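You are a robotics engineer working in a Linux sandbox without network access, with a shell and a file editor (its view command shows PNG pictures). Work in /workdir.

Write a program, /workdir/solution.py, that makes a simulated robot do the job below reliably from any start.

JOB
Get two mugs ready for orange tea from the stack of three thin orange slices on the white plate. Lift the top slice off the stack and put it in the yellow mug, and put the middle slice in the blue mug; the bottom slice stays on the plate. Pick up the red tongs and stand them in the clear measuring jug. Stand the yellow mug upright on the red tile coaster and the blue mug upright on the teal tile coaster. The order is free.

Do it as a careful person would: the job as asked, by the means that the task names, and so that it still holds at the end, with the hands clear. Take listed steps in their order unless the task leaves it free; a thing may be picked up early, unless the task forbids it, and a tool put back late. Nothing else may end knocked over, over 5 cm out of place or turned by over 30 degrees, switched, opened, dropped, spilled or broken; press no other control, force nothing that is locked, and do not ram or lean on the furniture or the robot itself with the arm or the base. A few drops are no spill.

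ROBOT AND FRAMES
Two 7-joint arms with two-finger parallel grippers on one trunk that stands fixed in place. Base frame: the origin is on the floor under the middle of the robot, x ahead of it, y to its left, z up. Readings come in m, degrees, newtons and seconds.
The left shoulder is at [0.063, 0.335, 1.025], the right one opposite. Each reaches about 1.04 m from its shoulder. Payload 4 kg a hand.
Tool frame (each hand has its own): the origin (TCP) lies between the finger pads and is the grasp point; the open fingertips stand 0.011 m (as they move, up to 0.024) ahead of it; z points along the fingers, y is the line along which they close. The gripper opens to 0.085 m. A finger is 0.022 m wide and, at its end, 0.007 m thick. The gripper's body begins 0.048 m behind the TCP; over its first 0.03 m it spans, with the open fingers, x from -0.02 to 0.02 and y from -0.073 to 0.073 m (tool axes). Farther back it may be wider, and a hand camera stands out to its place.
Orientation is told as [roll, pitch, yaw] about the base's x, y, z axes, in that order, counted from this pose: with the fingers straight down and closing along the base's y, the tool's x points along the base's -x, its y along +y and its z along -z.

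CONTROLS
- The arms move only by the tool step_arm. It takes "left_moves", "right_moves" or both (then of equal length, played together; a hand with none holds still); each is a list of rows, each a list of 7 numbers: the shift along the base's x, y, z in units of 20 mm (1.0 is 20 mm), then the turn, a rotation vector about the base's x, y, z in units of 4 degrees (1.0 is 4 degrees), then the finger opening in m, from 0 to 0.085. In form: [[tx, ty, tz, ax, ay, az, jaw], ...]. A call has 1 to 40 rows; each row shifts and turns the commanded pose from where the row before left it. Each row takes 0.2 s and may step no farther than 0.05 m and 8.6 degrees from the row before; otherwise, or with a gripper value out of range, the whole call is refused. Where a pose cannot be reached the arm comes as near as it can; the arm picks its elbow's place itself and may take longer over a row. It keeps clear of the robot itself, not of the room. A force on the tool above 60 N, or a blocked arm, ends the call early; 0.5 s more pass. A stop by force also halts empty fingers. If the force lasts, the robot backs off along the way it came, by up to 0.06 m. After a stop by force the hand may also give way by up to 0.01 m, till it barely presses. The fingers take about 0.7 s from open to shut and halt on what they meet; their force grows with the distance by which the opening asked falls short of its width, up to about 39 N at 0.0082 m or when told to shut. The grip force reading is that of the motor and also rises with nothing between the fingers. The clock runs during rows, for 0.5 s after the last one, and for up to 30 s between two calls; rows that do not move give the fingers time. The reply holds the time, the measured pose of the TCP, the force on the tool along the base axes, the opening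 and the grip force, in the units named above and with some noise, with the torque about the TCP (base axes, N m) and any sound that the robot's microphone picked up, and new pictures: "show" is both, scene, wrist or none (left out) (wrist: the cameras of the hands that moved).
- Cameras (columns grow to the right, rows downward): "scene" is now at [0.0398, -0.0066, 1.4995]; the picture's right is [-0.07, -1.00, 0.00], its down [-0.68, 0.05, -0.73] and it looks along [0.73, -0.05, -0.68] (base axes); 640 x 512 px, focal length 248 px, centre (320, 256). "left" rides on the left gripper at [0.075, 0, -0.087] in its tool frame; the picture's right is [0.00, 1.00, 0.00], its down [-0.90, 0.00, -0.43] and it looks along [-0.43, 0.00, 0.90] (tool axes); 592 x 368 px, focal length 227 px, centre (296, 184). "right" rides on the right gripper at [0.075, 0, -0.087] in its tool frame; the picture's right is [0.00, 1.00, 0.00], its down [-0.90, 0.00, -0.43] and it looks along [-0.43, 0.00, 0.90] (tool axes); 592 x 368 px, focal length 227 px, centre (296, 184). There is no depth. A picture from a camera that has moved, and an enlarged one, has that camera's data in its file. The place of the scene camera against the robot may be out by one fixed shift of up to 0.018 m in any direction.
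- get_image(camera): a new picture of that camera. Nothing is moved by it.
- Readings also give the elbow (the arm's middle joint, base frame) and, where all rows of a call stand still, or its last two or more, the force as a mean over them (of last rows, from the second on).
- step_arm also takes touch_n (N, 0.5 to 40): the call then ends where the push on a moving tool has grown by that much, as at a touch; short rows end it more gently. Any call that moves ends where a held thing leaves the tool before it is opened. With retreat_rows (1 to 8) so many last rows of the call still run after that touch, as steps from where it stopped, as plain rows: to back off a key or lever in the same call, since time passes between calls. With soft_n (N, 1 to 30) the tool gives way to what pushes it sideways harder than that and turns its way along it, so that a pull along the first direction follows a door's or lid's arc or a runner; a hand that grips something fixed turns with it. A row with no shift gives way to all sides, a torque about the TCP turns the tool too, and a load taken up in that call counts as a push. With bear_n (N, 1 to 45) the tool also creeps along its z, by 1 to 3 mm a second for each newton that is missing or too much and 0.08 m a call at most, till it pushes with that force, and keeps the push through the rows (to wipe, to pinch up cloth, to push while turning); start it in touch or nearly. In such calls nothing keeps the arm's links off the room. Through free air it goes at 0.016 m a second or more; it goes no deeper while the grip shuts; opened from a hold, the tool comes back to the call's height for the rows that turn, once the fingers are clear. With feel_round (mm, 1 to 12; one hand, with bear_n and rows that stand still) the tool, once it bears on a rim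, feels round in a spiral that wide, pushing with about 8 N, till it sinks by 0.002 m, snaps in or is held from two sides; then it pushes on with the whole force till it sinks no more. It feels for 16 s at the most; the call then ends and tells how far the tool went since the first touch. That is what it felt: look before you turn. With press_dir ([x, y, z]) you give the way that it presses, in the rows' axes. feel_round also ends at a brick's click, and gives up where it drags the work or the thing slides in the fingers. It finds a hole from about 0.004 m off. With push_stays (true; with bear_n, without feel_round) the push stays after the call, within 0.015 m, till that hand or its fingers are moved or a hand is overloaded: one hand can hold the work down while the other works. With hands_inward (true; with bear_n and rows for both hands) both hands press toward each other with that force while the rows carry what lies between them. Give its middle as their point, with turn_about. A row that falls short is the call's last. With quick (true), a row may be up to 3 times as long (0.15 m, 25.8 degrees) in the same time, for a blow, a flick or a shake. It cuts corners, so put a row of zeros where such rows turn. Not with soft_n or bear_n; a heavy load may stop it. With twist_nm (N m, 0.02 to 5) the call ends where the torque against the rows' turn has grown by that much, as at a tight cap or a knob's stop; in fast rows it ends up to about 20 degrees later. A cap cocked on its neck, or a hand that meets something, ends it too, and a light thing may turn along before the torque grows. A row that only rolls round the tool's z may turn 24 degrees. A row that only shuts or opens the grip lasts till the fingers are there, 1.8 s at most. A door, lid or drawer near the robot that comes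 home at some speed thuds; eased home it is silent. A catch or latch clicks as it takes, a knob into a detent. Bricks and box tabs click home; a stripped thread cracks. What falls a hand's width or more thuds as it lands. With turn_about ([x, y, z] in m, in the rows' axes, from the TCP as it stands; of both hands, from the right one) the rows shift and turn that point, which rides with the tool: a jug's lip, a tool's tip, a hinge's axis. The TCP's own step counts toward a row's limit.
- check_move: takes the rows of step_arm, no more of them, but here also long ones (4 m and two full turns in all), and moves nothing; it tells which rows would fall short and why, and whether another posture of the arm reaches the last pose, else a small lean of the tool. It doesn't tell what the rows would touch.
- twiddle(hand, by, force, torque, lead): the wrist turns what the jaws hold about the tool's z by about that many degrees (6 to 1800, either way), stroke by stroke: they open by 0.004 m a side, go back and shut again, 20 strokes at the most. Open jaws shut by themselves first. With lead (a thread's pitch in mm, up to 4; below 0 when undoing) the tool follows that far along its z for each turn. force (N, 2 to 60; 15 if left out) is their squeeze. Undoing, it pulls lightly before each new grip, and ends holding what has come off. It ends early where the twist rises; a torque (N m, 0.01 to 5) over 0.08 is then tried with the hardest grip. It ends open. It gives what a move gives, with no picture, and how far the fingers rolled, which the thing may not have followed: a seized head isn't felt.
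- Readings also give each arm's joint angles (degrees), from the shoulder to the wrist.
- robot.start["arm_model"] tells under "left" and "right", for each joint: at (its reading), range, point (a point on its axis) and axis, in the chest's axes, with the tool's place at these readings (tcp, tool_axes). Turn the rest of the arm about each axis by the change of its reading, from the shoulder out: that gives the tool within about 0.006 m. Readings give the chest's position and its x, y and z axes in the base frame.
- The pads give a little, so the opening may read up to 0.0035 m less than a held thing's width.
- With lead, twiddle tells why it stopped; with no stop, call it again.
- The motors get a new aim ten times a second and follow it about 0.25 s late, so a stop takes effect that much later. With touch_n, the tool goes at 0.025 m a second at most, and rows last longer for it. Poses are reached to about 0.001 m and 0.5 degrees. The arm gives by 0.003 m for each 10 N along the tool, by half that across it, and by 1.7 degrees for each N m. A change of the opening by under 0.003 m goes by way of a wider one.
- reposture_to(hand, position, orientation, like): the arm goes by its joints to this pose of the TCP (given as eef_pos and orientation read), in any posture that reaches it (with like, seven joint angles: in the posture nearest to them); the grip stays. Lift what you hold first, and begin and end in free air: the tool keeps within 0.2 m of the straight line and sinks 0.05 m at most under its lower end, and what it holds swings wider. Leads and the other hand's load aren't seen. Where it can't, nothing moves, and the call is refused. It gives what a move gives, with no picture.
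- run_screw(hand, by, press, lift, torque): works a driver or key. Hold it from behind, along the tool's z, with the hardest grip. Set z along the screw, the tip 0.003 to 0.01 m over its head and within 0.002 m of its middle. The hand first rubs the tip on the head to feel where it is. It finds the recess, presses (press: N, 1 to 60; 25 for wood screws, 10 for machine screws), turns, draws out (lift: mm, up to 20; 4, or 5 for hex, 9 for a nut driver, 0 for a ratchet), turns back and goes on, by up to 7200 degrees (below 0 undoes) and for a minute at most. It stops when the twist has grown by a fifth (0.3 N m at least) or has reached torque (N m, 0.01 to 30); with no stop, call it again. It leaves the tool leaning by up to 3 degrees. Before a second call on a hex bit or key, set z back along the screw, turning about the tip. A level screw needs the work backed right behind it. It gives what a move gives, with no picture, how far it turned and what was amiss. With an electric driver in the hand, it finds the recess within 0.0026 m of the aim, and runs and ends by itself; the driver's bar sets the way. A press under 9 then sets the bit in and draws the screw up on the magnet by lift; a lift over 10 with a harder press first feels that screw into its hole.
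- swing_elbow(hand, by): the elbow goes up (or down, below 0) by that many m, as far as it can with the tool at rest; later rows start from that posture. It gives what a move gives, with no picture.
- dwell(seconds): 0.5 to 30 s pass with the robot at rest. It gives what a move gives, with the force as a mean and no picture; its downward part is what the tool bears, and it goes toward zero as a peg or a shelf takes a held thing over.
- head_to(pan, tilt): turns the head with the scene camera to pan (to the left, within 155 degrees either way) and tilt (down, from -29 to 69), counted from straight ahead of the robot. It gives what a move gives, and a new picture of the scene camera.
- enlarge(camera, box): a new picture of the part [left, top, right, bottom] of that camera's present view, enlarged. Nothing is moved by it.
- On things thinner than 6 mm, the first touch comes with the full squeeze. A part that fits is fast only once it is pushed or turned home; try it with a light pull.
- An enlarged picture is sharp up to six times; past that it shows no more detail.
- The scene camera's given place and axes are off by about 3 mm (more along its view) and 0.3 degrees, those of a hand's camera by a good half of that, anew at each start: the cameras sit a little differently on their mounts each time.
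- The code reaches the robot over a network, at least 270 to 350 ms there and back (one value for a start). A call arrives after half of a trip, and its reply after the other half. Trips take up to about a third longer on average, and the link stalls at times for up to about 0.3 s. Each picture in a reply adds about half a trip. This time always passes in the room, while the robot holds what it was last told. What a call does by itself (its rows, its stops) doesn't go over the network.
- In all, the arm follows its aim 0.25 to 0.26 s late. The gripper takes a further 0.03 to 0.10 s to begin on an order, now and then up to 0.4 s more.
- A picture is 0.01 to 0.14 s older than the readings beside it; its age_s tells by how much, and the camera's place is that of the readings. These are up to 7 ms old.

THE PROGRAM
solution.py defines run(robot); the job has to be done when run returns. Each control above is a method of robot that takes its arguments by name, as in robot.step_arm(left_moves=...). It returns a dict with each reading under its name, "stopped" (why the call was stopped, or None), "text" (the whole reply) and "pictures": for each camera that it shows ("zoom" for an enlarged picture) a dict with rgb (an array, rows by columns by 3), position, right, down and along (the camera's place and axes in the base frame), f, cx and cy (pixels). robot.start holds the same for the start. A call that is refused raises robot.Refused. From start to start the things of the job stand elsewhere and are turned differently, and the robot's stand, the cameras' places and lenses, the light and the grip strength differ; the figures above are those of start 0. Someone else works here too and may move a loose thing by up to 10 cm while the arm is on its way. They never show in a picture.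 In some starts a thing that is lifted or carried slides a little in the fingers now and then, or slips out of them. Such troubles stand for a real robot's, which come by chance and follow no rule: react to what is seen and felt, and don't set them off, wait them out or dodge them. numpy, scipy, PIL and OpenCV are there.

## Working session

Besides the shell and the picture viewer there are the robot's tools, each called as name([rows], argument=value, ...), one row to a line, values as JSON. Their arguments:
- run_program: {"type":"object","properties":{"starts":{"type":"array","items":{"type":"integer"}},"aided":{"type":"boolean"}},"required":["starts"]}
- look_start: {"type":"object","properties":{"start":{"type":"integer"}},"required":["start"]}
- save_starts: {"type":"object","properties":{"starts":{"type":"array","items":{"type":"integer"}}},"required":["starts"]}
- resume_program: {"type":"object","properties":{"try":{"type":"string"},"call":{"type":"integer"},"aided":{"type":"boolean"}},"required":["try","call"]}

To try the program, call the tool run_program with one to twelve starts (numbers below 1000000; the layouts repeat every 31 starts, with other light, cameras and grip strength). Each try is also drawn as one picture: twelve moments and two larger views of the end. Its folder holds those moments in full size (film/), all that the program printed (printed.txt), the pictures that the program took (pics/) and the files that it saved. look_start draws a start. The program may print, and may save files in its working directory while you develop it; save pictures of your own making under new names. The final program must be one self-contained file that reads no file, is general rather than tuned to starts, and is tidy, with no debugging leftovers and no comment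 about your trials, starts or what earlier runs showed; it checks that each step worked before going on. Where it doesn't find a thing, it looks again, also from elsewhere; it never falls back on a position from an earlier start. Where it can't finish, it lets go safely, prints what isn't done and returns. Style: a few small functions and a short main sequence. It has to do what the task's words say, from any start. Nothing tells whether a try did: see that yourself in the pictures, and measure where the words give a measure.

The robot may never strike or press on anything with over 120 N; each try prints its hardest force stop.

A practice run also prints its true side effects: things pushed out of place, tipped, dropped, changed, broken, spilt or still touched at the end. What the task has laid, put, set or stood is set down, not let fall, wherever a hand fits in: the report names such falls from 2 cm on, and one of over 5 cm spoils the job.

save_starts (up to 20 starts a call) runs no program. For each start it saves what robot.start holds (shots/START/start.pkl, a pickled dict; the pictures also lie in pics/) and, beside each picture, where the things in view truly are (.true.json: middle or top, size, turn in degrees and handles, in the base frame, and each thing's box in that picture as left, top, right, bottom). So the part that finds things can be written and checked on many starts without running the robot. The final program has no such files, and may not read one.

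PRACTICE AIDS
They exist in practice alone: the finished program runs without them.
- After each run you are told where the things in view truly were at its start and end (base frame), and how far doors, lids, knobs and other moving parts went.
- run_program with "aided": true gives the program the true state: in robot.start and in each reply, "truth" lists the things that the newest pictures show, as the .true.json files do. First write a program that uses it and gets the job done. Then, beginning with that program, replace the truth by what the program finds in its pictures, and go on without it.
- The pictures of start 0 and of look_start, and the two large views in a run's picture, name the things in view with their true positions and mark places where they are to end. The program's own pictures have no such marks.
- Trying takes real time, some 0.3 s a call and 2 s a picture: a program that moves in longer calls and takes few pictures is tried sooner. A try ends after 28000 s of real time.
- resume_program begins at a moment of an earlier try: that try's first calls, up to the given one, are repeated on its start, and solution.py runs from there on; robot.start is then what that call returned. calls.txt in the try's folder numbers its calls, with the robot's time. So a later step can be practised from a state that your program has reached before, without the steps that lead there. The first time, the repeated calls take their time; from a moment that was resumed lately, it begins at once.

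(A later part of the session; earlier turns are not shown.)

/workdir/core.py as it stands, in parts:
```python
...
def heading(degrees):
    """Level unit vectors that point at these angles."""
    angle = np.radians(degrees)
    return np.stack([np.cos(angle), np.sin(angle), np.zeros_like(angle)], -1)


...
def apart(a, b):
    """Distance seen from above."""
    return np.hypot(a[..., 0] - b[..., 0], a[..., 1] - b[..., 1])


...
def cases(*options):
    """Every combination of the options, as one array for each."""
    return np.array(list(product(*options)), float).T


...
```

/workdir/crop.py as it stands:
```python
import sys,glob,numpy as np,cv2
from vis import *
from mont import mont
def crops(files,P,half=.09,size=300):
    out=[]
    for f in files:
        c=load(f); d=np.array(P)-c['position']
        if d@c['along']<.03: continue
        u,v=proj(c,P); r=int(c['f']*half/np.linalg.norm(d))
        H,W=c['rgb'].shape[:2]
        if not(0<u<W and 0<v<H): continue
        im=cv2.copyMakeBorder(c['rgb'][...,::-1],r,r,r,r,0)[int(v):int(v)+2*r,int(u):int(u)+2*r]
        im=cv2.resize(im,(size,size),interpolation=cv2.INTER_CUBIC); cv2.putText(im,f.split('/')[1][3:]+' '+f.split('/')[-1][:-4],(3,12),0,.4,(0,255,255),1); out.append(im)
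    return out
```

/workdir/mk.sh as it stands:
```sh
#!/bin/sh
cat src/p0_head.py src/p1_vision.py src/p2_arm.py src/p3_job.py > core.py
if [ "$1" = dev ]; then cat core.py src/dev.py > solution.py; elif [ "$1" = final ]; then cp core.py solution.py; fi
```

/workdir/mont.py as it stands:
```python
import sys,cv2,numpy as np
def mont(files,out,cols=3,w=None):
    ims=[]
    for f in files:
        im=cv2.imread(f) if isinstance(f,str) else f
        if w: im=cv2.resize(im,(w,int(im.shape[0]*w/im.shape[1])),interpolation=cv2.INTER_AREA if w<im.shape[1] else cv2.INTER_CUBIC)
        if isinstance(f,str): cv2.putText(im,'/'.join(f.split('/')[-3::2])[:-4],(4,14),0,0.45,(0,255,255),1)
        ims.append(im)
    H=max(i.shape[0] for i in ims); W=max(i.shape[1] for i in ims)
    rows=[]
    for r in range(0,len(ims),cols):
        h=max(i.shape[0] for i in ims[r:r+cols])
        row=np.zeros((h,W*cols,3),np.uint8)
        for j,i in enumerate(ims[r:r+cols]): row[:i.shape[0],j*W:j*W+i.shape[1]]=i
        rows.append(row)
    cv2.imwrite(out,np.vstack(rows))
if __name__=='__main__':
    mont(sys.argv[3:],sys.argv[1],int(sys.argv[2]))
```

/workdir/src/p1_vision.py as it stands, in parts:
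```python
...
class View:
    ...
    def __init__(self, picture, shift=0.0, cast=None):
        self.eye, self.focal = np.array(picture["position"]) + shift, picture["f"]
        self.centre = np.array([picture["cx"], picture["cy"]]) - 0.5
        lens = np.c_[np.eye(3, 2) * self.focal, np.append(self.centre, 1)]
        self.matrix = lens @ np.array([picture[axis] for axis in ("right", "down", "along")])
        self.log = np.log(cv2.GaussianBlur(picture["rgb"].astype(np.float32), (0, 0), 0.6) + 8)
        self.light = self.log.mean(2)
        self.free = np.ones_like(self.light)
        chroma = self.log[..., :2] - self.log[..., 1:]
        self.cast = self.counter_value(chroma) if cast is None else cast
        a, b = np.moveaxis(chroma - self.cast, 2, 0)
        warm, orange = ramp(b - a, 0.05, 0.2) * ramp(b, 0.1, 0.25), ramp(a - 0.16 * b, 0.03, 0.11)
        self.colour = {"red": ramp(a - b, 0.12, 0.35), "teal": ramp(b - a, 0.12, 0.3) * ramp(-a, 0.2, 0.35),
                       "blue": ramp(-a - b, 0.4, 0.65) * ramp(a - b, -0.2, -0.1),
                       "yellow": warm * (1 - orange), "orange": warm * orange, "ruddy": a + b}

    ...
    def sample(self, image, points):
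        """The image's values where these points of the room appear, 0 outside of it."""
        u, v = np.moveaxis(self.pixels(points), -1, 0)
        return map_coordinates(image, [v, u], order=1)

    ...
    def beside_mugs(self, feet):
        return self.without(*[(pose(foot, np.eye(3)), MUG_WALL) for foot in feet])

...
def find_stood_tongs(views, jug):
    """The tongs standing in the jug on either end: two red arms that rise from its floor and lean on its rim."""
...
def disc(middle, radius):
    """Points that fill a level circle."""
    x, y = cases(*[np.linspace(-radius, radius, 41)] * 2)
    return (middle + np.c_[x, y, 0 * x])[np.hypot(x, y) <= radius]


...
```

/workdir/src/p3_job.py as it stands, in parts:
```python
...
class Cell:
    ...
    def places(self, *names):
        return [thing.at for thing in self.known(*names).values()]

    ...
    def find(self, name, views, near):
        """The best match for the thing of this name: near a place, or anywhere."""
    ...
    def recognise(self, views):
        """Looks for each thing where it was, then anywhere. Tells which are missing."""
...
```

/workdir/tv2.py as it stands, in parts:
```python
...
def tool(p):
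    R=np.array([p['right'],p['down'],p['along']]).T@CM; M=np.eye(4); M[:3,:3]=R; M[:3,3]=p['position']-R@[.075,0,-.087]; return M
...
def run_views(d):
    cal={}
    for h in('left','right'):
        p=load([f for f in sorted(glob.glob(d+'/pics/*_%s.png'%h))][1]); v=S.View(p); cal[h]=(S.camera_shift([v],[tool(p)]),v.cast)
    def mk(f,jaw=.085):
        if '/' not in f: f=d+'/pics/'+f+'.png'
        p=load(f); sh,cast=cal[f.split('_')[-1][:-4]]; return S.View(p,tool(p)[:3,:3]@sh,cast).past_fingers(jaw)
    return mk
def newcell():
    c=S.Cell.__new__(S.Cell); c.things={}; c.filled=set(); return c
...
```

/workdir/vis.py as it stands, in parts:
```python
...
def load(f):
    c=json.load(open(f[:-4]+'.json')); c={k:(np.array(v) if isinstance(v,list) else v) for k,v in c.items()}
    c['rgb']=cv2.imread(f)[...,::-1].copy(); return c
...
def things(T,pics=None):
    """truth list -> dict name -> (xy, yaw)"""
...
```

View /workdir/runs/008_start0/film.png

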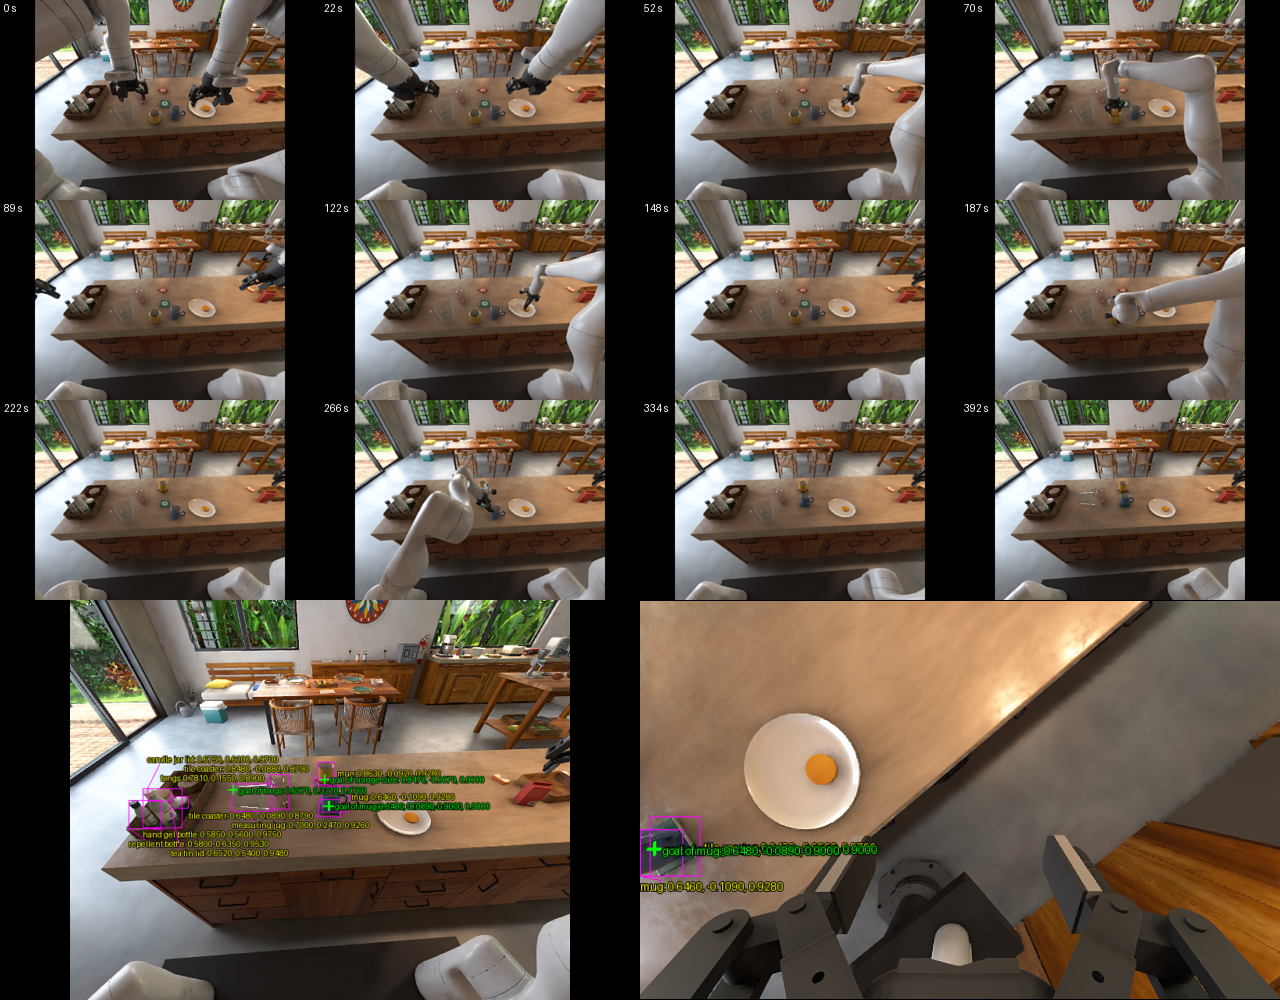

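```bash
cd /workdir && for s in 2 3 4 5 6 7 8 9 10 11 14; do echo "== $s"; python3 lg.py 008_start$s 0 999 -b | grep -v "PLAN\|PLACE\|T orange\|END\|T fruit" | awk 'NR>8' | grep -v "T mug.* tool\|T tongs.* tool" | cut -c1-150 | grep -v "^ERRAND\|TOUCH\|V rim\|V rud\|TOP" | head -14; done; head -c 600 runs/008_start0/calls.txt; grep -n "^10[89] \|^110 " runs/008_start0/calls.txt | cut -c1-1500
```

```text
== 2
 F plate [ 0.512 -0.272 0.875] 0 m0.21 d[-2.0 7.0 0.0] 0.0s
 F plate [ 0.516 -0.277 0.875] 0 m0.30 d[4.0 4.0 0.0] 0.0s
 F yellow mug [0.7259 0.1149 0.875 ] -128 m0.12 d[5.5 8.5 -8.0] 0.2s
 F jug [0.4335 0.3675 0.875 ] -78 m0.33 d[-17.5 -15.0 0.0] 0.1s
 V find_stood_tongs 0.74
 V find_stood_tongs 0.66
== 3
 F tongs [0.6095 0.2935 0.875 ] 108 m0.57 d[-1.9 13.3 0.0] 0.3s
 F jug [0.445 0.3795 0.875 ] 87 m0.38 d[-5.0 -10.0 0.0] 0.2s
 V find_stood_tongs 0.72
 V find_stood_tongs 0.72
== 4
75 reposture_to right REFUSED stopped it found no way there; nothing moved
== 5
 F plate [ 0.513 -0.277 0.875] 0 m0.36 d[-2.0 7.0 0.0] 0.0s
 F jug [0.4655 0.331 0.875 ] -51 m0.42 d[-5.0 -10.0 0.0] 0.2s
 V find_stood_tongs 0.74
== 6
 F blue mug [ 0.756 -0.1112 0.875 ] -48 m0.11 d[-85.0 8.5 -8.0] 0.1s
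TROUBLE the tongs are not between the fingers
 F yellow mug [ 0.6775 -0.2595 0.875 ] 64 m0.60 d[-1.5 -11.5 0.0] 0.1s
 F jug [0.455 0.2385 0.875 ] -33 m0.11 d[-62.5 88.5 0.0] 0.1s
 F jug [0.505 0.15 0.875] -81 m0.25 d[-12.5 0.0 0.0] 0.1s
 V find_stood_tongs 0.76
 V find_stood_tongs 0.75
== 7
 F yellow mug [0.5115 0.1045 0.875 ] -156 m0.11 d[76.0 52.0 0.0] 0.1s
 V find_stood_tongs 0.02
 V find_stood_tongs 0.02
 V find_stood_tongs 0.01
 V find_stood_tongs 0.01
 F yellow mug [0.682 0.0373 0.875 ] 68 m0.12 d[-49.5 -30.0 -8.0] 0.2s
 T measuring jug [0.539, 0.38, 0.948] yaw -93.0 tilt 1 [0.874, 1.022] tool [123.2 -10.2 75.7]
 T measuring jug [0.54, 0.38, 0.947] yaw -93.0 tilt 0 [0.875, 1.02] tool [124.1 -10.7 76.9]
 V find_stood_tongs 0.83
== 8
 F yellow mug [ 0.4965 -0.117 0.875 ] 108 m0.16 d[49.5 -109.0 0.0] 0.1s
 T measuring jug [0.48, 0.131, 0.947] yaw 74.0 tilt 0 [0.875, 1.02] dist 0.22
 F yellow mug [ 0.8177 -0.0549 0.875 ] 64 m0.62 d[0.0 -8.0 0.0] 0.1s
 F plate [ 0.518 -0.368 0.875] 0 m0.14 d[-2.0 13.0 0.0] 0.0s
 F jug [0.4575 0.1165 0.875 ] 69 m0.29 d[-13.5 -1.5 0.0] 0.1s
 V find_stood_tongs 0.67
 V find_stood_tongs 0.66
== 9
44 t138 r 14 [ 0.512 -0.079 1.009] err [-0.5 0.1 1.9] jaw 0.052 w 0.0550 g 0 F [0 0 -0] J [14 33 -26 72 14 78 -40] stopped in row 14 (right hand): the
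TROUBLE the right arm fell short or was stopped: stopped in row 14 (right hand): the held thing left the tool
 F stray slice [ 0.508 -0.074 0.895] 0 m0.74 0.3s
 F plate [ 0.521 -0.089 0.875] 0 m0.13 d[-56.0 139.0 0.0] 0.0s
 F jug [0.475 0.417 0.875] -15 m0.22 d[4.0 -4.0 0.0] 0.1s
 F tongs [0.742 0.3089 0.875 ] 5 m0.72 d[5.1 -4.5 0.0] 0.3s
 F tongs [0.7384 0.3134 0.875 ] 6 m0.77 d[-3.6 4.5 0.0] 0.4s
 F yellow mug [ 0.7888 -0.0196 0.875 ] -72 m0.17 d[-64.0 42.0 -8.0] 0.1s
 F tongs [0.824 0.3215 0.875 ] 18 m0.19 d[87.6 8.3 0.0] 0.4s
 F jug [0.364 0.347 0.875] -144 m0.17 d[-107.5 -73.5 0.0] 0.1s
 V find_stood_tongs 0.74
 V find_stood_tongs 0.65
== 10
 F jug [0.642 0.144 0.875] -12 m0.11 d[144.0 -108.0 0.0] 0.2s
 F yellow mug [ 0.5883 -0.1145 0.875 ] 44 m0.11 d[-23.5 11.0 -8.0] 0.1s
 F jug [0.368 0.1185 0.875 ] 9 m0.16 d[-130.0 -133.5 0.0] 0.2s
 F jug [0.4895 0.241 0.875 ] 69 m0.35 d[-8.5 -11.0 0.0] 0.2s
 V find_stood_tongs 0.84
 V find_stood_tongs 0.83
== 11
 F plate [ 0.672 -0.331 0.875] 0 m0.40 d[4.0 -5.0 0.0] 0.0s
44 t137 r 11 [ 0.652 -0.359 0.995] err [49.7 -140.3 -11.3] jaw 0.052 w 0.0516 g 0 F [1 2 2] J [-12 43 -20 54 14 84 -50] stopped in row 5 (right hand):
TROUBLE the right arm fell short or was stopped: stopped in row 5 (right hand): the held thing left the tool
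 F red coaster [0.834 0.113 0.875] 11 m0.78 d[-62.0 -14.0 0.0] 0.1s
 F tongs [0.82 0.0466 0.875 ] -74 m0.48 d[12.2 -105.7 0.0] 0.5s
 F red coaster [0.897 0.126 0.875] 17 m0.81 d[63.0 13.0 0.0] 0.1s
 F tongs [0.7716 0.15 0.875 ] 102 m0.44 d[-35.8 -3.6 0.0] 0.4s
 F blue mug [ 0.9315 -0.0124 0.883 ] 124 m0.35 d[3.5 -6.5 0.0] 0.2s
 F tongs [0.8709 0.1481 0.875 ] 95 m0.34 d[63.5 -5.5 0.0] 0.3s
 F yellow mug [0.9356 0.1905 0.875 ] 24 m0.18 d[39.5 67.5 -8.0] 0.2s
 F blue mug [0.9725 0.0341 0.875 ] -108 m0.18 d[44.5 39.0 -8.0] 0.1s
 F teal coaster [ 0.936 -0.019 0.875] 32 m0.51 d[6.0 -9.0 0.0] 0.1s
 F tongs [0.8091 0.1606 0.875 ] 95 m0.81 d[1.4 9.8 0.0] 0.5s
 F yellow mug [0.9076 0.129 0.875 ] 168 m0.56 d[11.5 6.0 -8.0] 0.1s
== 14
 F yellow mug [ 0.4955 -0.0055 0.875 ] -28 m0.13 d[3.5 4.5 0.0] 0.1s
 F blue mug [ 0.6555 -0.1845 0.875 ] 88 m0.48 d[-16.5 -54.0 0.0] 0.1s
 F yellow mug [ 0.574 -0.0175 0.875 ] -164 m0.12 d[82.0 -7.5 0.0] 0.1s
55 reposture_to right REFUSED stopped it found no way there; nothing moved
1 7.8 s reposture_to
2 15.9 s reposture_to
3 18.4 s step_arm
4 21.6 s step_arm
5 24.8 s step_arm
6 28.9 s step_arm
7 39.6 s step_arm
8 40.7 s swing_elbow
9 41.7 s step_arm
10 45.2 s step_arm
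11 48.1 s step_arm
12 49.4 s step_arm
13 51.4 s step_arm
14 54.3 s step_arm
15 55.7 s step_arm
16 57.3 s step_arm
17 59.1 s step_arm
18 64.3 s step_arm
19 65.3 s step_arm
20 68.2 s step_arm
21 69.8 s step_arm
22 70.8 s step_arm
23 72.6 s step_arm
24 75.8 s step_arm
25 76.8 s step_arm
26 81.4 s step_arm
27 83.7 s reposture_to
28 85.8 s reposture_to
29 88.2 s step_arm
30 91.0 s step_arm
31 94.2 s step_arm
32108:108 333.8 s step_arm
109:109 345.0 s step_arm
110:110 347.1 s swing_elbow
```

```bash
cd /workdir && python3 lg.py 008_start4 62 76 -f | grep -v "  F\| F [a-z]" | cut -c1-170; python3 lg.py 008_start14 44 56 -f | grep -v "^ F [a-z]" | cut -c1-170; grep -h "reposture_to" runs/008_*/log.txt | awk '{print $4,$6,$7,$8}' | sort | uniq -c | sort -k1nr | head -40 | paste - - - -
```

```text
62 t191 r 2 [ 0.582 -0.18 0.996] err [-0.6 0.0 -0.7] jaw 0.085 w 0.0854 g 0 F [1 0 0] J [-11 19 -37 128 136 25 -137]
63 t193 r 9 touch [ 0.611 -0.174 0.977] err [-0.5 -0.3 0.3] jaw 0.085 w 0.0854 g 0 F [0 0 1] J [-8 25 -35 124 139 27 -138]
64 t196 r 10 touch [ 0.643 -0.167 0.952] err [0.0 -0.5 -0.3] jaw 0.085 w 0.0854 g 0 F [0 0 -1] J [-7 32 -34 120 140 30 -136]
65 t198 r 2 [ 0.642 -0.167 0.952] err [-0.5 -0.5 0.1] jaw 0.000 w 0.0806 g 38 F [-0 -0 0] J [-8 32 -35 120 140 30 -136]
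 T orange slice [0.642, -0.168, 0.885] yaw 90.0 tilt 0 [0.881, 0.889] tool [-54.6 0.8 39.0]
66 t200 r 6 [ 0.643 -0.167 0.992] err [-0.4 -0.3 0.4] jaw 0.000 w 0.0806 g 37 F [-0 0 -3] J [-6 25 -32 118 132 22 -130]
 T orange slice [0.642, -0.168, 0.925] yaw 90.0 tilt 0 [0.921, 0.929] tool [-55.0 1.0 39.0]
 T mug [0.624, -0.164, 0.96] yaw 169.0 tilt 0 [0.915, 1.005] tool [-36.5 -6.8 4.9]
 PLACE [ 0.977 -0.226 0.96 ] az4 t54 xaz4 0.0s
67 t204 r 11 [ 0.838 -0.2 0.992] err [-0.3 1.4 -0.4] jaw 0.000 w 0.0806 g 37 F [-1 1 -2] J [22 42 20 82 109 -9 -120]
 T orange slice [0.837, -0.201, 0.925] yaw 85.0 tilt 0 [0.921, 0.929] tool [-54.9 0.9 38.1]
 T mug [0.82, -0.195, 0.96] yaw 164.0 tilt 0 [0.915, 1.005] tool [-36.0 -7.3 4.5]
68 t205 r 1 look [ 0.838 -0.2 0.992] err [-0.3 1.1 -0.2] jaw 0.000 w 0.0806 g 37 F [0 0 -4] J [22 42 20 82 109 -9 -120]
 PLACE [ 0.978 -0.225 0.96 ] az4 t54 xaz4 0.0s
69 t208 r 8 [ 0.979 -0.225 0.992] err [1.3 0.2 -0.2] jaw 0.000 w 0.0806 g 38 F [-0 -0 -2] J [21 64 48 41 120 -34 -157]
 T orange slice [0.978, -0.226, 0.925] yaw 82.0 tilt 0 [0.921, 0.929] tool [-55.1 1.0 38.3]
 T mug [0.962, -0.219, 0.96] yaw 161.0 tilt 0 [0.915, 1.005] tool [-35.9 -7.1 5.2]
70 t212 r 17 touch [ 0.977 -0.226 0.96 ] err [0.1 -0.3 14.4] jaw 0.000 w 0.0806 g 38 F [-0 -0 -2] J [21 65 44 45 119 -29 -153] TOUCH r14
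 T orange slice [0.976, -0.226, 0.893] yaw 82.0 tilt 0 [0.889, 0.897] tool [-54.6 0.4 38.8]
 T mug [0.959, -0.22, 0.928] yaw 161.0 tilt 0 [0.883, 0.973] tool [-36.1 -6.7 4.8]
71 t213 r 2 [ 0.977 -0.225 0.96 ] err [0.1 0.1 0.1] jaw 0.085 w 0.0850 g 0 F [0 1 -0] J [21 65 44 45 119 -29 -153]
72 t216 r 9 [ 0.916 -0.23 1.004] err [-0.1 -0.5 -0.7] jaw 0.085 w 0.0850 g 0 F [-0 1 0] J [25 53 40 63 116 -25 -142]
73 t222 r 21 [ 0.348 -0.6 1.251] err [-1.8 0.4 0.9] jaw 0.085 w 0.0850 g 0 F [-0 -0 1] J [39 18 118 75 151 -96 -150]
END True
SURVEY {'thorough': False}
74 t227 reposture_to left J [-63 -1 -18 73 -2 88 5] [0.3499, 0.6, 1.25]
75 reposture_to right REFUSED stopped it found no way there; nothing moved
44 t147 r 10 touch [ 0.657 -0.184 0.953] err [1.8 0.9 0.3] jaw 0.085 w 0.0852 g 0 F [-1 0 -0] J [-9 31 -12 114 66 -26 -37]
45 t149 r 2 [ 0.657 -0.184 0.953] err [1.5 0.8 0.6] jaw 0.000 w 0.0803 g 27 F [0 0 3] J [-9 31 -12 114 66 -26 -37]
46 t151 r 6 [ 0.656 -0.185 0.994] err [0.7 -0.3 1.0] jaw 0.000 w 0.0803 g 27 F [0 -0 -4] J [-12 26 -16 112 80 -22 -53]
 T mug [0.655, -0.169, 0.96] yaw 90.0 tilt 0 [0.915, 1.005] tool [-22.4 -13.7 26.7]
 PLACE [ 0.941 -0.137 0.96 ] az32 t54 xaz32 0.0s
47 t154 r 8 [ 0.799 -0.158 0.993] err [1.2 2.4 0.1] jaw 0.000 w 0.0803 g 27 F [0 0 -2] J [0 40 -5 83 109 -23 -89]
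 T mug [0.798, -0.142, 0.959] yaw 88.0 tilt 0 [0.914, 1.005] tool [-22.5 -14.4 26.3]
48 t155 r 1 look [ 0.799 -0.159 0.993] err [1.1 1.9 0.2] jaw 0.000 w 0.0803 g 26 F [0 -0 -4] J [0 40 -5 83 109 -23 -89]
 PLACE [ 0.943 -0.138 0.96 ] az32 t54 xaz32 0.0s
49 t159 r 8 [ 0.944 -0.135 0.992] err [0.6 2.9 -0.3] jaw 0.000 w 0.0803 g 27 F [-0 0 -2] J [10 60 16 42 122 -39 -122]
 T mug [0.943, -0.119, 0.959] yaw 86.0 tilt 0 [0.914, 1.004] tool [-22.0 -14.1 25.8]
50 t163 r 17 touch [ 0.944 -0.14 0.961] err [1.7 1.1 15.7] jaw 0.000 w 0.0803 g 27 F [0 -0 -1] J [9 62 12 44 122 -35 -118] TOUCH r14
 T mug [0.944, -0.123, 0.928] yaw 86.0 tilt 0 [0.883, 0.973] tool [-21.9 -14.4 26.6]
51 t164 r 2 [ 0.944 -0.14 0.962] err [0.0 0.0 0.1] jaw 0.085 w 0.0851 g 0 F [0 0 0] J [9 62 12 44 122 -35 -118]
52 t167 r 9 [ 0.892 -0.171 1.006] err [-0.8 0.7 1.1] jaw 0.085 w 0.0851 g 0 F [0 -0 0] J [6 50 9 60 119 -34 -109]
53 t174 r 20 [ 0.348 -0.598 1.25 ] err [-2.1 1.7 -0.4] jaw 0.085 w 0.0851 g 0 F [0 0 0] J [33 23 120 75 146 -99 -145]
END True
SURVEY {'thorough': False}
54 t176 reposture_to left J [-63 -1 -18 73 -2 88 5] [0.3499, 0.5997, 1.2503]
55 reposture_to right REFUSED stopped it found no way there; nothing moved
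      4 right [-22 -2 21	      3 left [-121 1 -77	      3 left [-49 -1 -4	      3 left [-63 -1 -18
      3 left [-68 -1 -23	      3 right [-24 -2 19	      3 right [-40 -1 4	      2 REFUSED it found no
      2 left [-115 1 -71	      2 left [-118 1 -74	      2 left [-32 -2 12	      2 left [-37 -1 7
      2 left [-52 -1 -7	      2 left [-55 -1 -10	      2 left [-57 -1 -12	      2 left [-68 -0 -23
      2 left [-73 -1 -28	      2 left [-74 -0 -29	      2 right [-26 -2 18	      2 right [-27 -2 16
      2 right [-30 -2 13	      2 right [-30 -2 14	      2 right [-31 -2 13	      2 right [-32 -2 12
      2 right [-33 -2 11	      2 right [-35 -2 8	      2 right [-36 -2 8	      2 right [-41 -1 3
      2 right [-42 -1 2	      2 right [-43 -1 1	      1 left [-110 1 -66	      1 left [-111 1 -66
      1 left [-116 0 -71	      1 left [-117 1 -74	      1 left [-118 0 -73	      1 left [-118 1 -73
      1 left [-119 1 -75	      1 left [-120 1 -77	      1 left [-22 -2 21	      1 left [-23 -2 20
```

```bash
cd /workdir && python3 - <<'EOF'
import re,glob,numpy as np
for f in sorted(glob.glob('runs/008_*/log.txt')):
    last={}; out=[]
    for l in open(f):
        J=re.findall(r'\[(-?\d+(?: -?\d+){6})\]',l); m=re.match(r'\d+ t(\d+) (\S+) (\S+)',l)
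        if not m or not J: continue
        if m[2]=='both': last['l'],last['r']=J
        elif m[2] in 'lr': last[m[2]]=J[0]
        else:
            h=m[3][0]
            if m[2]=='reposture_to': out.append('%s>%s'%(last.get(h,'?').split()[0],J[0].split()[0]))
            last[h]=J[0]
    print(f[5:16],' '.join(out))
EOF
grep -h "swing_elbow" -B2 runs/008_start{0,4,11,14}/log.txt | grep -o "J \[[^]]*\]" | paste - - | head -24
```

```text
008_start0/ ?>-40 ?>-25 -68>-68 -14>-27 -125>-115 -23>-22 -123>-111 -55>-55 -150>-52 -70>-69 -22>-39 -108>-56
008_start10 ?>-27 ?>-56 -49>-49 -14>-32 -89>-52 -32>-32 -102>-118 -40>-40 -76>-45 -77>-50 -15>-32 -66>-66
008_start11 ?>-32 ?>-38 -55>-55 -6>-40 -106>-115 -30>-30 -121>-110 -22>-22 -155>-50 -43>-43 -122>-121 -72>-72 -116>-65 100>-41
008_start14 ?>-38 ?>-34 -64>-64 -21>-40 -64>-63
008_start2/ ?>-33 ?>-37 -57>-57 -26>-26 -107>-118 -30>-30 -152>-56 -2>-29 -68>-68 -27>-27 -68>-68 -35>-35
008_start3/ ?>-24 ?>-39 -42>-42 -16>-31 -69>-69 -27>-27 -125>-121 -31>-31 -153>-51 -22>-22 -68>-68 -31>-32
008_start4/ ?>-22 ?>-35 -41>-41 -21>-42 -73>-73 -24>-24 -140>-63
008_start5/ ?>-37 ?>-39 -74>-74 -15>-28 -143>-57 -15>-33 -105>-120 -23>-22 -153>-53 -40>-40 -49>-49 -72>-72
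008_start6/ ?>-28 ?>-28 -48>-48 -21>-41 -92>-52 -24>-24 -55>-55 -43>-43 -106>-118 -36>-36 -150>-117 -57>-57 -34>-34 -70>-70
008_start7/ ?>-23 ?>-33 -41>-41 -6>-35 -72>-72 -32>-31 -146>-50 -120>-62 -91>-118 -110>-119 -125>-42 -151>-51
008_start8/ ?>-37 ?>-43 -69>-68 -24>-24 -140>-63 -30>-30 -116>-116 6>-26 -149>-73 -36>-36 -47>-47 -53>-53
008_start9/ ?>-30 ?>-38 -53>-53 25>-30 -102>-121 -42>-42 -117>-119 -19>-37 -151>-49 -104>-122 -128>-74 -118>-118 -36>-35 -119>-54
J [-30 23 -20 90 8 69 23]	J [-30 23 -20 90 8 69 23]
J [-34 27 -22 85 11 70 55]	J [-23 26 -5 86 3 69 62]
J [11 21 -58 111 63 52 -91]	J [34 14 -26 111 51 41 -81]
J [-115 -43 -116 83 -75 77 93]	J [-140 -31 -163 84 -48 55 82]
J [7 44 -41 68 51 67 -69]	J [21 38 -11 68 28 58 -56]
J [-32 51 -42 46 31 91 48]	J [-21 46 -9 47 6 87 60]
J [-32 46 -41 58 29 85 13]	J [-19 41 -9 58 6 81 27]
J [-24 24 -56 128 127 32 -125]	J [-11 19 -37 128 137 25 -138]
J [-29 39 -46 72 27 80 0]	J [-13 32 -13 73 8 75 15]
J [-18 40 -41 69 26 79 -66]	J [-10 37 -24 70 15 76 -58]
J [-8 33 -16 74 9 74 -38]	J [-8 33 -16 74 9 74 -38]
J [-84 -85 -62 111 -110 73 41]	J [-79 -71 -76 111 -104 54 48]
J [-63 -38 -80 129 -51 21 12]	J [-68 -15 -106 128 50 19 -87]
J [0 60 -41 46 5 51 -93]	J [7 55 -18 47 -21 52 -80]
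J [-18 44 -28 56 19 84 -20]	J [-16 43 -23 56 16 84 -18]
J [-41 38 -64 116 -47 -9 85]	J [-24 26 -35 117 63 -14 -34]
J [-38 27 -43 119 78 -15 -42]	J [-16 21 -13 120 80 -29 -49]
```

```bash
cd /workdir && cat >> tv2.py <<'EOF'
def run_surveys(d):
    """groups of survey picture files, by the tool height and pairing"""
    F=sorted(glob.glob(d+'/pics/*_left.png')+glob.glob(d+'/pics/*_right.png')); F=[f for f in F if not f.split('/')[-1].startswith('000')]
    G=[];cur=[]
    for f in F:
        c=json.load(open(f[:-3]+'json')); t=tool({k:np.array(v) for k,v in c.items() if isinstance(v,list)})
        other=f.replace('_left','_right') if '_left' in f else f.replace('_right','_left')
        if os.path.exists(other) and t[2,3]>1.19: cur.append(f)
        elif cur: G.append(cur); cur=[]
    return G+[cur]*bool(cur)
EOF
ls runs/008_start3/pics | grep png | tr '\n' ' '; cat > t10.py <<'EOF'
from tv2 import *
from crop import crops
out=[]
for st,P in((3,(.699,.003,.883)),(0,(.848,-.088,.883)),(11,(.897,.127,.883))):
    G=run_surveys('runs/008_start%d'%st); print([len(g) for g in G]); c=crops(G[-1][:6],P,.09,300); out.append(np.hstack(c+[c[0]*0]*(6-len(c))))
cv2.imwrite('v/j.png',np.vstack(out))
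EOF
python3 t10.py
```

```text
000_left.png 000_right.png 000_scene.png 005_left.png 005_right.png 006_left.png 006_right.png 008_left.png 008_right.png 014_right.png 028_right.png 032_right.png 036_right.png 041_left.png 041_right.png 043_left.png 043_right.png 044_left.png 044_right.png 050_right.png 063_right.png 067_right.png 071_right.png 076_left.png 076_right.png 077_left.png 077_right.png 078_left.png 078_right.png 084_right.png 092_right.png 102_left.png 102_right.png 103_left.png 103_right.png 105_left.png 105_right.png 110_right.png 118_right.png 127_left.png 127_right.png 128_left.png 128_right.png 129_left.png 129_right.png 132_left.png 132_right.png 133_left.png 133_right.png 138_left.png 146_left.png 149_zoom.png 158_left.png 158_right.png 159_left.png 159_right.png 160_left.png 160_right.png 162_left.png 162_right.png 164_left.png 164_right.png [6, 6, 6, 6, 10, 10]
[6, 6, 10, 10, 10, 10]
[6, 6, 10, 6, 6, 10, 10]
```

View /workdir/v/j.png

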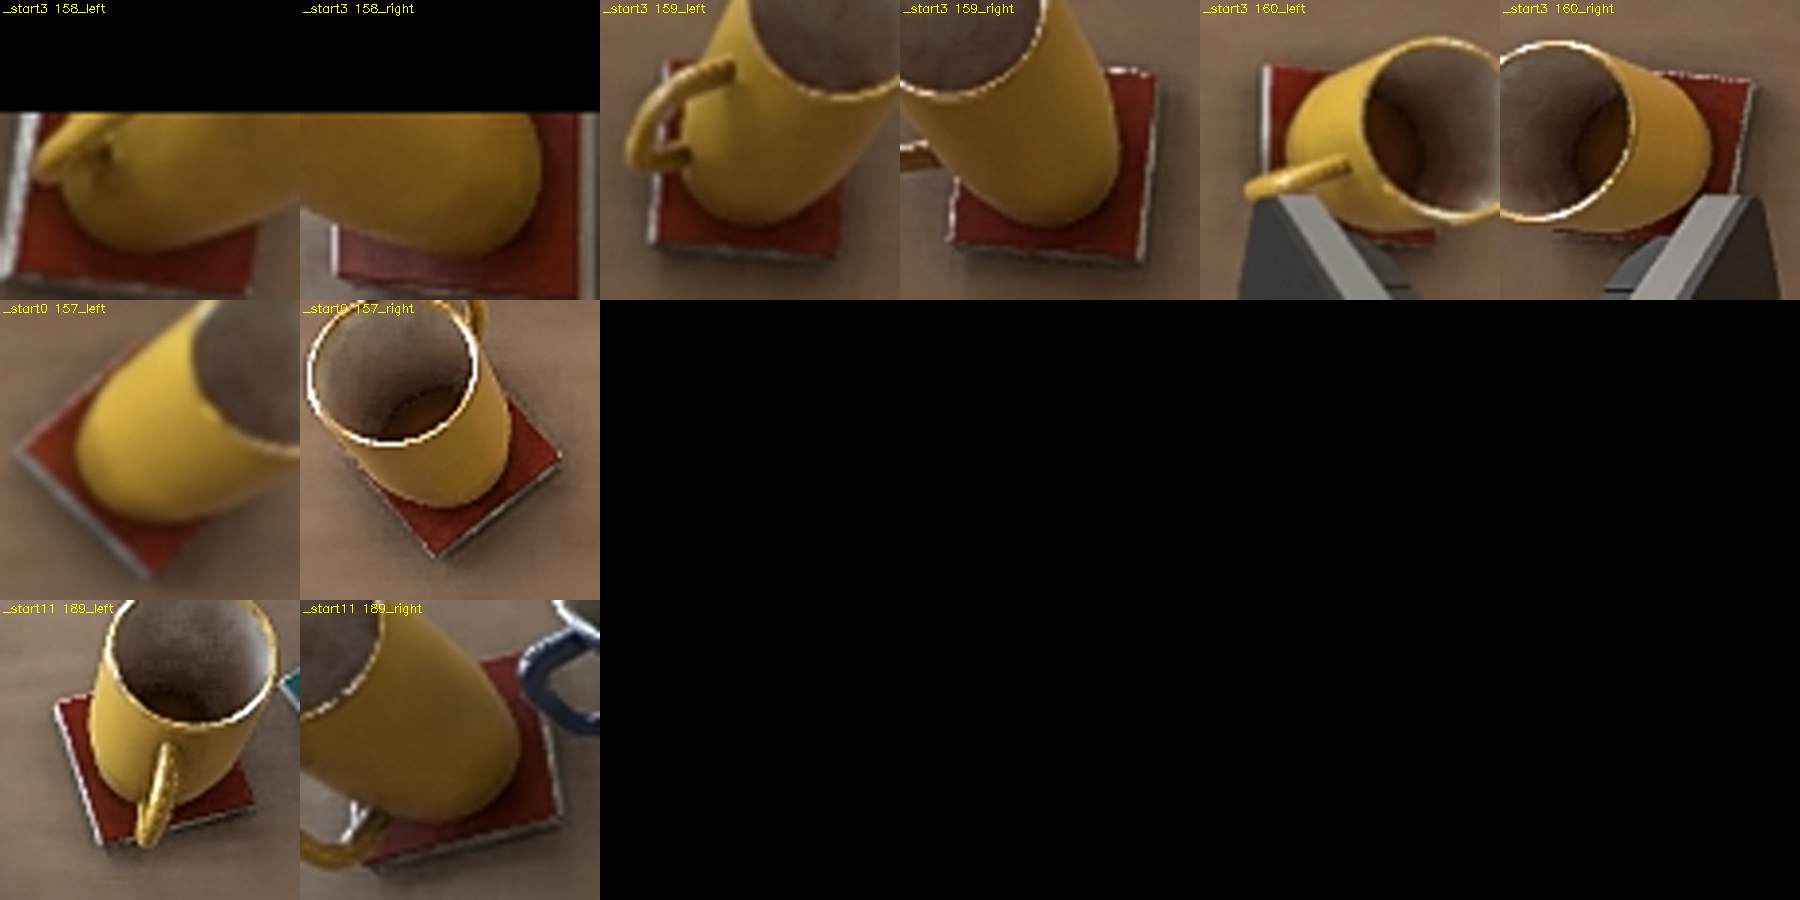

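```bash
cd /workdir && cat > t11.py <<'EOF'
from tv2 import *
def ab(v,pts):
    ch=v.log[...,:2]-v.log[...,1:]-v.cast; fr=v.sample(v.free,pts)>.99
    return np.c_[v.sample(ch[...,0],pts),v.sample(ch[...,1],pts)][fr]
def q(x): return 'n%5d a %s b %s a-b %s a-.4b %s'%(len(x),*[np.round(np.percentile(y,(10,50,90)),2) for y in(x[:,0],x[:,1],x[:,0]-x[:,1],x[:,0]-.4*x[:,1])]) if len(x) else '-'
for st in (0,2,3,6,8,9,10,11):
    d='runs/008_start%d'%st; mk=run_views(d); G=run_surveys(d); print(st)
    V0=[mk(f) for f in G[0]]; V1=[mk(f) for f in G[-1]]; c=newcell(); c.recognise(V0); K=dict(c.things); R=K['red coaster']
    x,y=S.cases(*[np.linspace(-.04,.04,41)]*2); m=np.hypot(x,y)>.031; pts=R.at+.008*S.UP+x[m,None]*S.heading(R.turn)+y[m,None]*S.heading(R.turn+90)
    print('  free ',q(np.vstack([ab(v.beside_mugs(c.places(*S.MUGS)),pts) for v in V0])))
    print('  under',q(np.vstack([ab(v.beside_mugs([R.at+.008*S.UP,K['teal coaster'].at+.008*S.UP]),pts) for v in V1])))
    if st in(0,3,9):
        print('  slice',q(np.vstack([ab(v,S.disc(K['stack'].at,.029)) for v in V0])))
        print('  tray ',q(np.vstack([ab(v,S.disc(K['tray'].at+(0,.1,.02),.1)) for v in V0])))
        yv=np.vstack([ab(v,S.disc(K['yellow mug'].at+(0,0,.045),.06)) for v in V0]); print('  yellw',q(yv[yv[:,1]>.3]))
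EOF
python3 t11.py; python3 lg.py 008_start11 44 75 | grep -n -B12 -A3 "red coaster \[0.834" | cut -c1-170
```

```text
0
  free  n 1864 a [0.65 0.76 0.79] b [0.12 0.19 0.22] a-b [0.51 0.56 0.6 ] a-.4b [0.6  0.68 0.71]
  under n 2531 a [0.24 0.62 0.79] b [0.13 0.34 0.65] a-b [-0.36  0.33  0.54] a-.4b [0.01 0.52 0.67]
  slice n 2528 a [0.2  0.31 0.36] b [0.5  1.01 1.18] a-b [-0.83 -0.71 -0.29] a-.4b [-0.14 -0.11 -0.  ]
  tray  n 3059 a [-0.17  0.    0.18] b [-0.13 -0.01  0.28] a-b [-0.14 -0.03  0.09] a-.4b [-0.14  0.01  0.11]
  yellw n 1777 a [0.   0.09 0.13] b [0.38 0.66 0.81] a-b [-0.7  -0.59 -0.32] a-.4b [-0.26 -0.18 -0.09]
2
  free  n 4355 a [0.42 0.7  0.77] b [-0.08  0.13  0.21] a-b [0.48 0.56 0.64] a-.4b [0.46 0.65 0.7 ]
  under n 3883 a [0.24 0.64 0.81] b [-0.    0.27  0.57] a-b [-0.19  0.4   0.56] a-.4b [0.1  0.53 0.69]
3
  free  n 4039 a [0.52 0.73 0.77] b [-0.03  0.16  0.21] a-b [0.5  0.56 0.6 ] a-.4b [0.52 0.66 0.7 ]
  under n 3531 a [0.23 0.68 0.8 ] b [0.09 0.35 0.65] a-b [-0.38  0.37  0.55] a-.4b [-0.01  0.56  0.67]
  slice n 3536 a [0.2  0.29 0.36] b [0.45 0.91 1.1 ] a-b [-0.76 -0.61 -0.24] a-.4b [-0.11 -0.06  0.03]
  tray  n 3086 a [-0.19  0.01  0.21] b [-0.14 -0.02  0.28] a-b [-0.15 -0.04  0.09] a-.4b [-0.15  0.01  0.11]
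  yellw n 1929 a [-0.    0.1   0.13] b [0.4  0.68 0.79] a-b [-0.7  -0.59 -0.34] a-.4b [-0.27 -0.18 -0.09]
6
  free  n 4581 a [0.58 0.81 0.85] b [0.16 0.21 0.25] a-b [0.39 0.59 0.63] a-.4b [0.51 0.72 0.76]
  under n 3082 a [0.25 0.68 0.85] b [0.19 0.36 0.66] a-b [-0.3  0.3  0.6] a-.4b [0.05 0.53 0.74]
8
  free  n 2152 a [0.55 0.73 0.77] b [0.05 0.16 0.2 ] a-b [0.48 0.56 0.61] a-.4b [0.52 0.66 0.7 ]
  under n 2945 a [0.18 0.6  0.79] b [0.05 0.32 0.62] a-b [-0.38  0.34  0.56] a-.4b [-0.02  0.49  0.67]
9
  free  n 1864 a [0.69 0.77 0.82] b [0.11 0.16 0.2 ] a-b [0.57 0.61 0.64] a-.4b [0.64 0.71 0.75]
  under n 2334 a [0.1  0.56 0.79] b [0.13 0.38 0.67] a-b [-0.39  0.13  0.54] a-.4b [-0.08  0.4   0.67]
  slice n 6285 a [0.17 0.28 0.34] b [0.37 0.87 1.04] a-b [-0.72 -0.58 -0.18] a-.4b [-0.11 -0.05  0.04]
  tray  n 2958 a [-0.14  0.04  0.24] b [-0.1   0.06  0.36] a-b [-0.17 -0.06  0.07] a-.4b [-0.13  0.03  0.11]
  yellw n 1860 a [0.05 0.1  0.14] b [0.35 0.65 0.81] a-b [-0.71 -0.56 -0.28] a-.4b [-0.22 -0.17 -0.06]
10
  free  n 4922 a [0.66 0.75 0.82] b [0.08 0.17 0.22] a-b [0.53 0.6  0.64] a-.4b [0.62 0.69 0.74]
  under n 3699 a [0.17 0.69 0.82] b [0.15 0.35 0.63] a-b [-0.34  0.36  0.6 ] a-.4b [-0.03  0.56  0.71]
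11
  free  n 1864 a [0.55 0.68 0.8 ] b [-0.05  0.06  0.19] a-b [0.57 0.61 0.64] a-.4b [0.57 0.66 0.73]
  under n 1977 a [0.05 0.57 0.79] b [-0.2   0.24  0.56] a-b [-0.24  0.35  0.58] a-.4b [-0.    0.48  0.69]
```

```bash
cd /workdir && sed -i 's/"red": ramp(a - b, 0.12, 0.35)/"red": ramp(a - 0.4 * b, 0.17, 0.38)/' src/p1_vision.py && ./mk.sh dev && grep -n -B14 -A6 "red coaster \[0.834" runs/008_start11/log.txt | cut -c1-170 | sed 's/J \[.*//'; cat > t12.py <<'EOF'
from tv2 import *
for st in (0,2,3,5,6,7,8,9,10,11):
    d='runs/008_start%d'%st; mk=run_views(d); G=run_surveys(d)
    V0=[mk(f) for f in G[0]]; V1=[mk(f) for f in G[-1][:6]]; c=newcell(); c.recognise(V0); K=dict(c.things)
    for m,t in zip(S.MUGS,S.COASTERS): c.things[m]=c.find(m,V1,K[t].at)
    o=[c.find(t,V1,K[t].at) for t in S.COASTERS]; tg=c.find('tongs',V1,None)
    print(st,'tongs %.2f'%K['tongs'].match,'red %.2f'%K['red coaster'].match,'| under',*['%.2f d%.0f'%(f.match,1000*S.apart(f.at,K[t].at)) for f,t in zip(o,S.COASTERS)],'lying %.2f'%tg.match,'stood %.2f'%S.find_stood_tongs(V1,c.find('jug',V1,K['jug'].at)).match,'empty %.2f'%S.find_stood_tongs(V0,K['jug']).match,flush=True)
EOF
python3 t12.py
```

```text
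184-    F red coaster [0.896 0.127 0.875] 17 m0.86 d[0.0 0.0 0.0] 0.1s
185-    F teal coaster [ 0.93  -0.009  0.875] 34 m0.86 d[0.0 0.0 0.0] 0.1s
186-    F stack [ 0.6515 -0.359   0.888 ] 0 m0.85 d[0.5 2.0 -8.0] 0.1s
187-    F stray slice [0.4475 0.4725 0.895 ] 0 m-0.00  0.2s
188-    F plate [ 0.668 -0.326  0.875] 0 m0.70 d[-2.0 4.0 0.0] 0.1s
189-    F jug [0.5795 0.307  0.875 ] -132 m0.64 d[0.0 -0.5 0.0] 0.7s
190-    F tongs [0.8078 0.1523 0.875 ] 95 m0.91 d[-0.2 0.4 0.0] 0.5s
191-ERRAND the blue mug on the teal coaster
192-  PLAN left 0.97 [ 0.563 -0.116  0.952] az-24 t54 xaz-24 0.2s
193-  PLAN right 1.70 [ 0.563 -0.116  0.952] az84 t54 xaz84 0.1s
194-85 t261 l 21  [ 0.509 -0.092  0.998] err [0.5 -0.6 1.8] jaw 0.085 w 0.0852 g 0 F [0 0 -0] 
195-86 t263 swing_elbow left 
196-87 t265 l 1 look [ 0.508 -0.092  0.997] err [0.0 -0.3 0.5] jaw 0.085 w 0.0852 g 0 F [1 -0 -1] 
197-    F blue mug [ 0.5655 -0.115   0.875 ] 128 m0.68 d[2.0 1.0 0.0] 0.2s
198:    F red coaster [0.834 0.113 0.875] 11 m0.78 d[-62.0 -14.0 0.0] 0.1s
199-    F stack [ 0.6525 -0.364   0.888 ] 0 m0.86 d[1.0 -5.0 0.0] 0.0s
200-    F plate [ 0.669 -0.328  0.875] 0 m0.65 d[1.0 -2.0 0.0] 0.0s
201-    F tongs [0.82   0.0466 0.875 ] -74 m0.48 d[12.2 -105.7 0.0] 0.5s
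202-  PLAN left 0.97 [ 0.565 -0.115  0.952] az-24 t54 xaz-24 0.1s
203-88 t267 l 2  [ 0.51  -0.091  0.997] err [0.1 -0.4 0.3] jaw 0.085 w 0.0852 g 0 F [1 -1 0] 
204-89 t270 l 8 touch [ 0.536 -0.102  0.975] err [0.2 -0.6 -0.8] jaw 0.085 w 0.0852 g 0 F [-0 0 0] 
0 tongs 0.98 red 0.83 | under 0.31 d2 0.46 d1 lying 0.98 stood 0.06 empty 0.08
2 tongs 0.95 red 0.75 | under 0.31 d1 0.40 d0 lying 0.45 stood 0.67 empty 0.10
3 tongs 0.97 red 0.81 | under 0.30 d1 0.31 d1 lying 0.58 stood 0.63 empty 0.11
5 tongs 0.95 red 0.83 | under 0.36 d2 0.49 d1 lying 0.48 stood 0.65 empty 0.07
6 tongs 0.91 red 0.81 | under 0.25 d1 0.50 d0 lying 0.57 stood 0.66 empty 0.07
7 tongs 0.84 red 0.83 | under 0.36 d1 0.43 d1 lying 0.55 stood 0.75 empty 0.02
8 tongs 0.92 red 0.73 | under 0.24 d0 0.33 d1 lying 0.76 stood 0.58 empty 0.04
9 tongs 0.94 red 0.85 | under 0.07 d1 0.70 d1 lying 0.70 stood 0.71 empty 0.06
10 tongs 0.98 red 0.84 | under 0.29 d0 0.31 d1 lying 0.67 stood 0.76 empty 0.11
11 tongs 0.88 red 0.82 | under 0.26 d1 0.49 d0 lying 0.72 stood 0.70 empty 0.08
```

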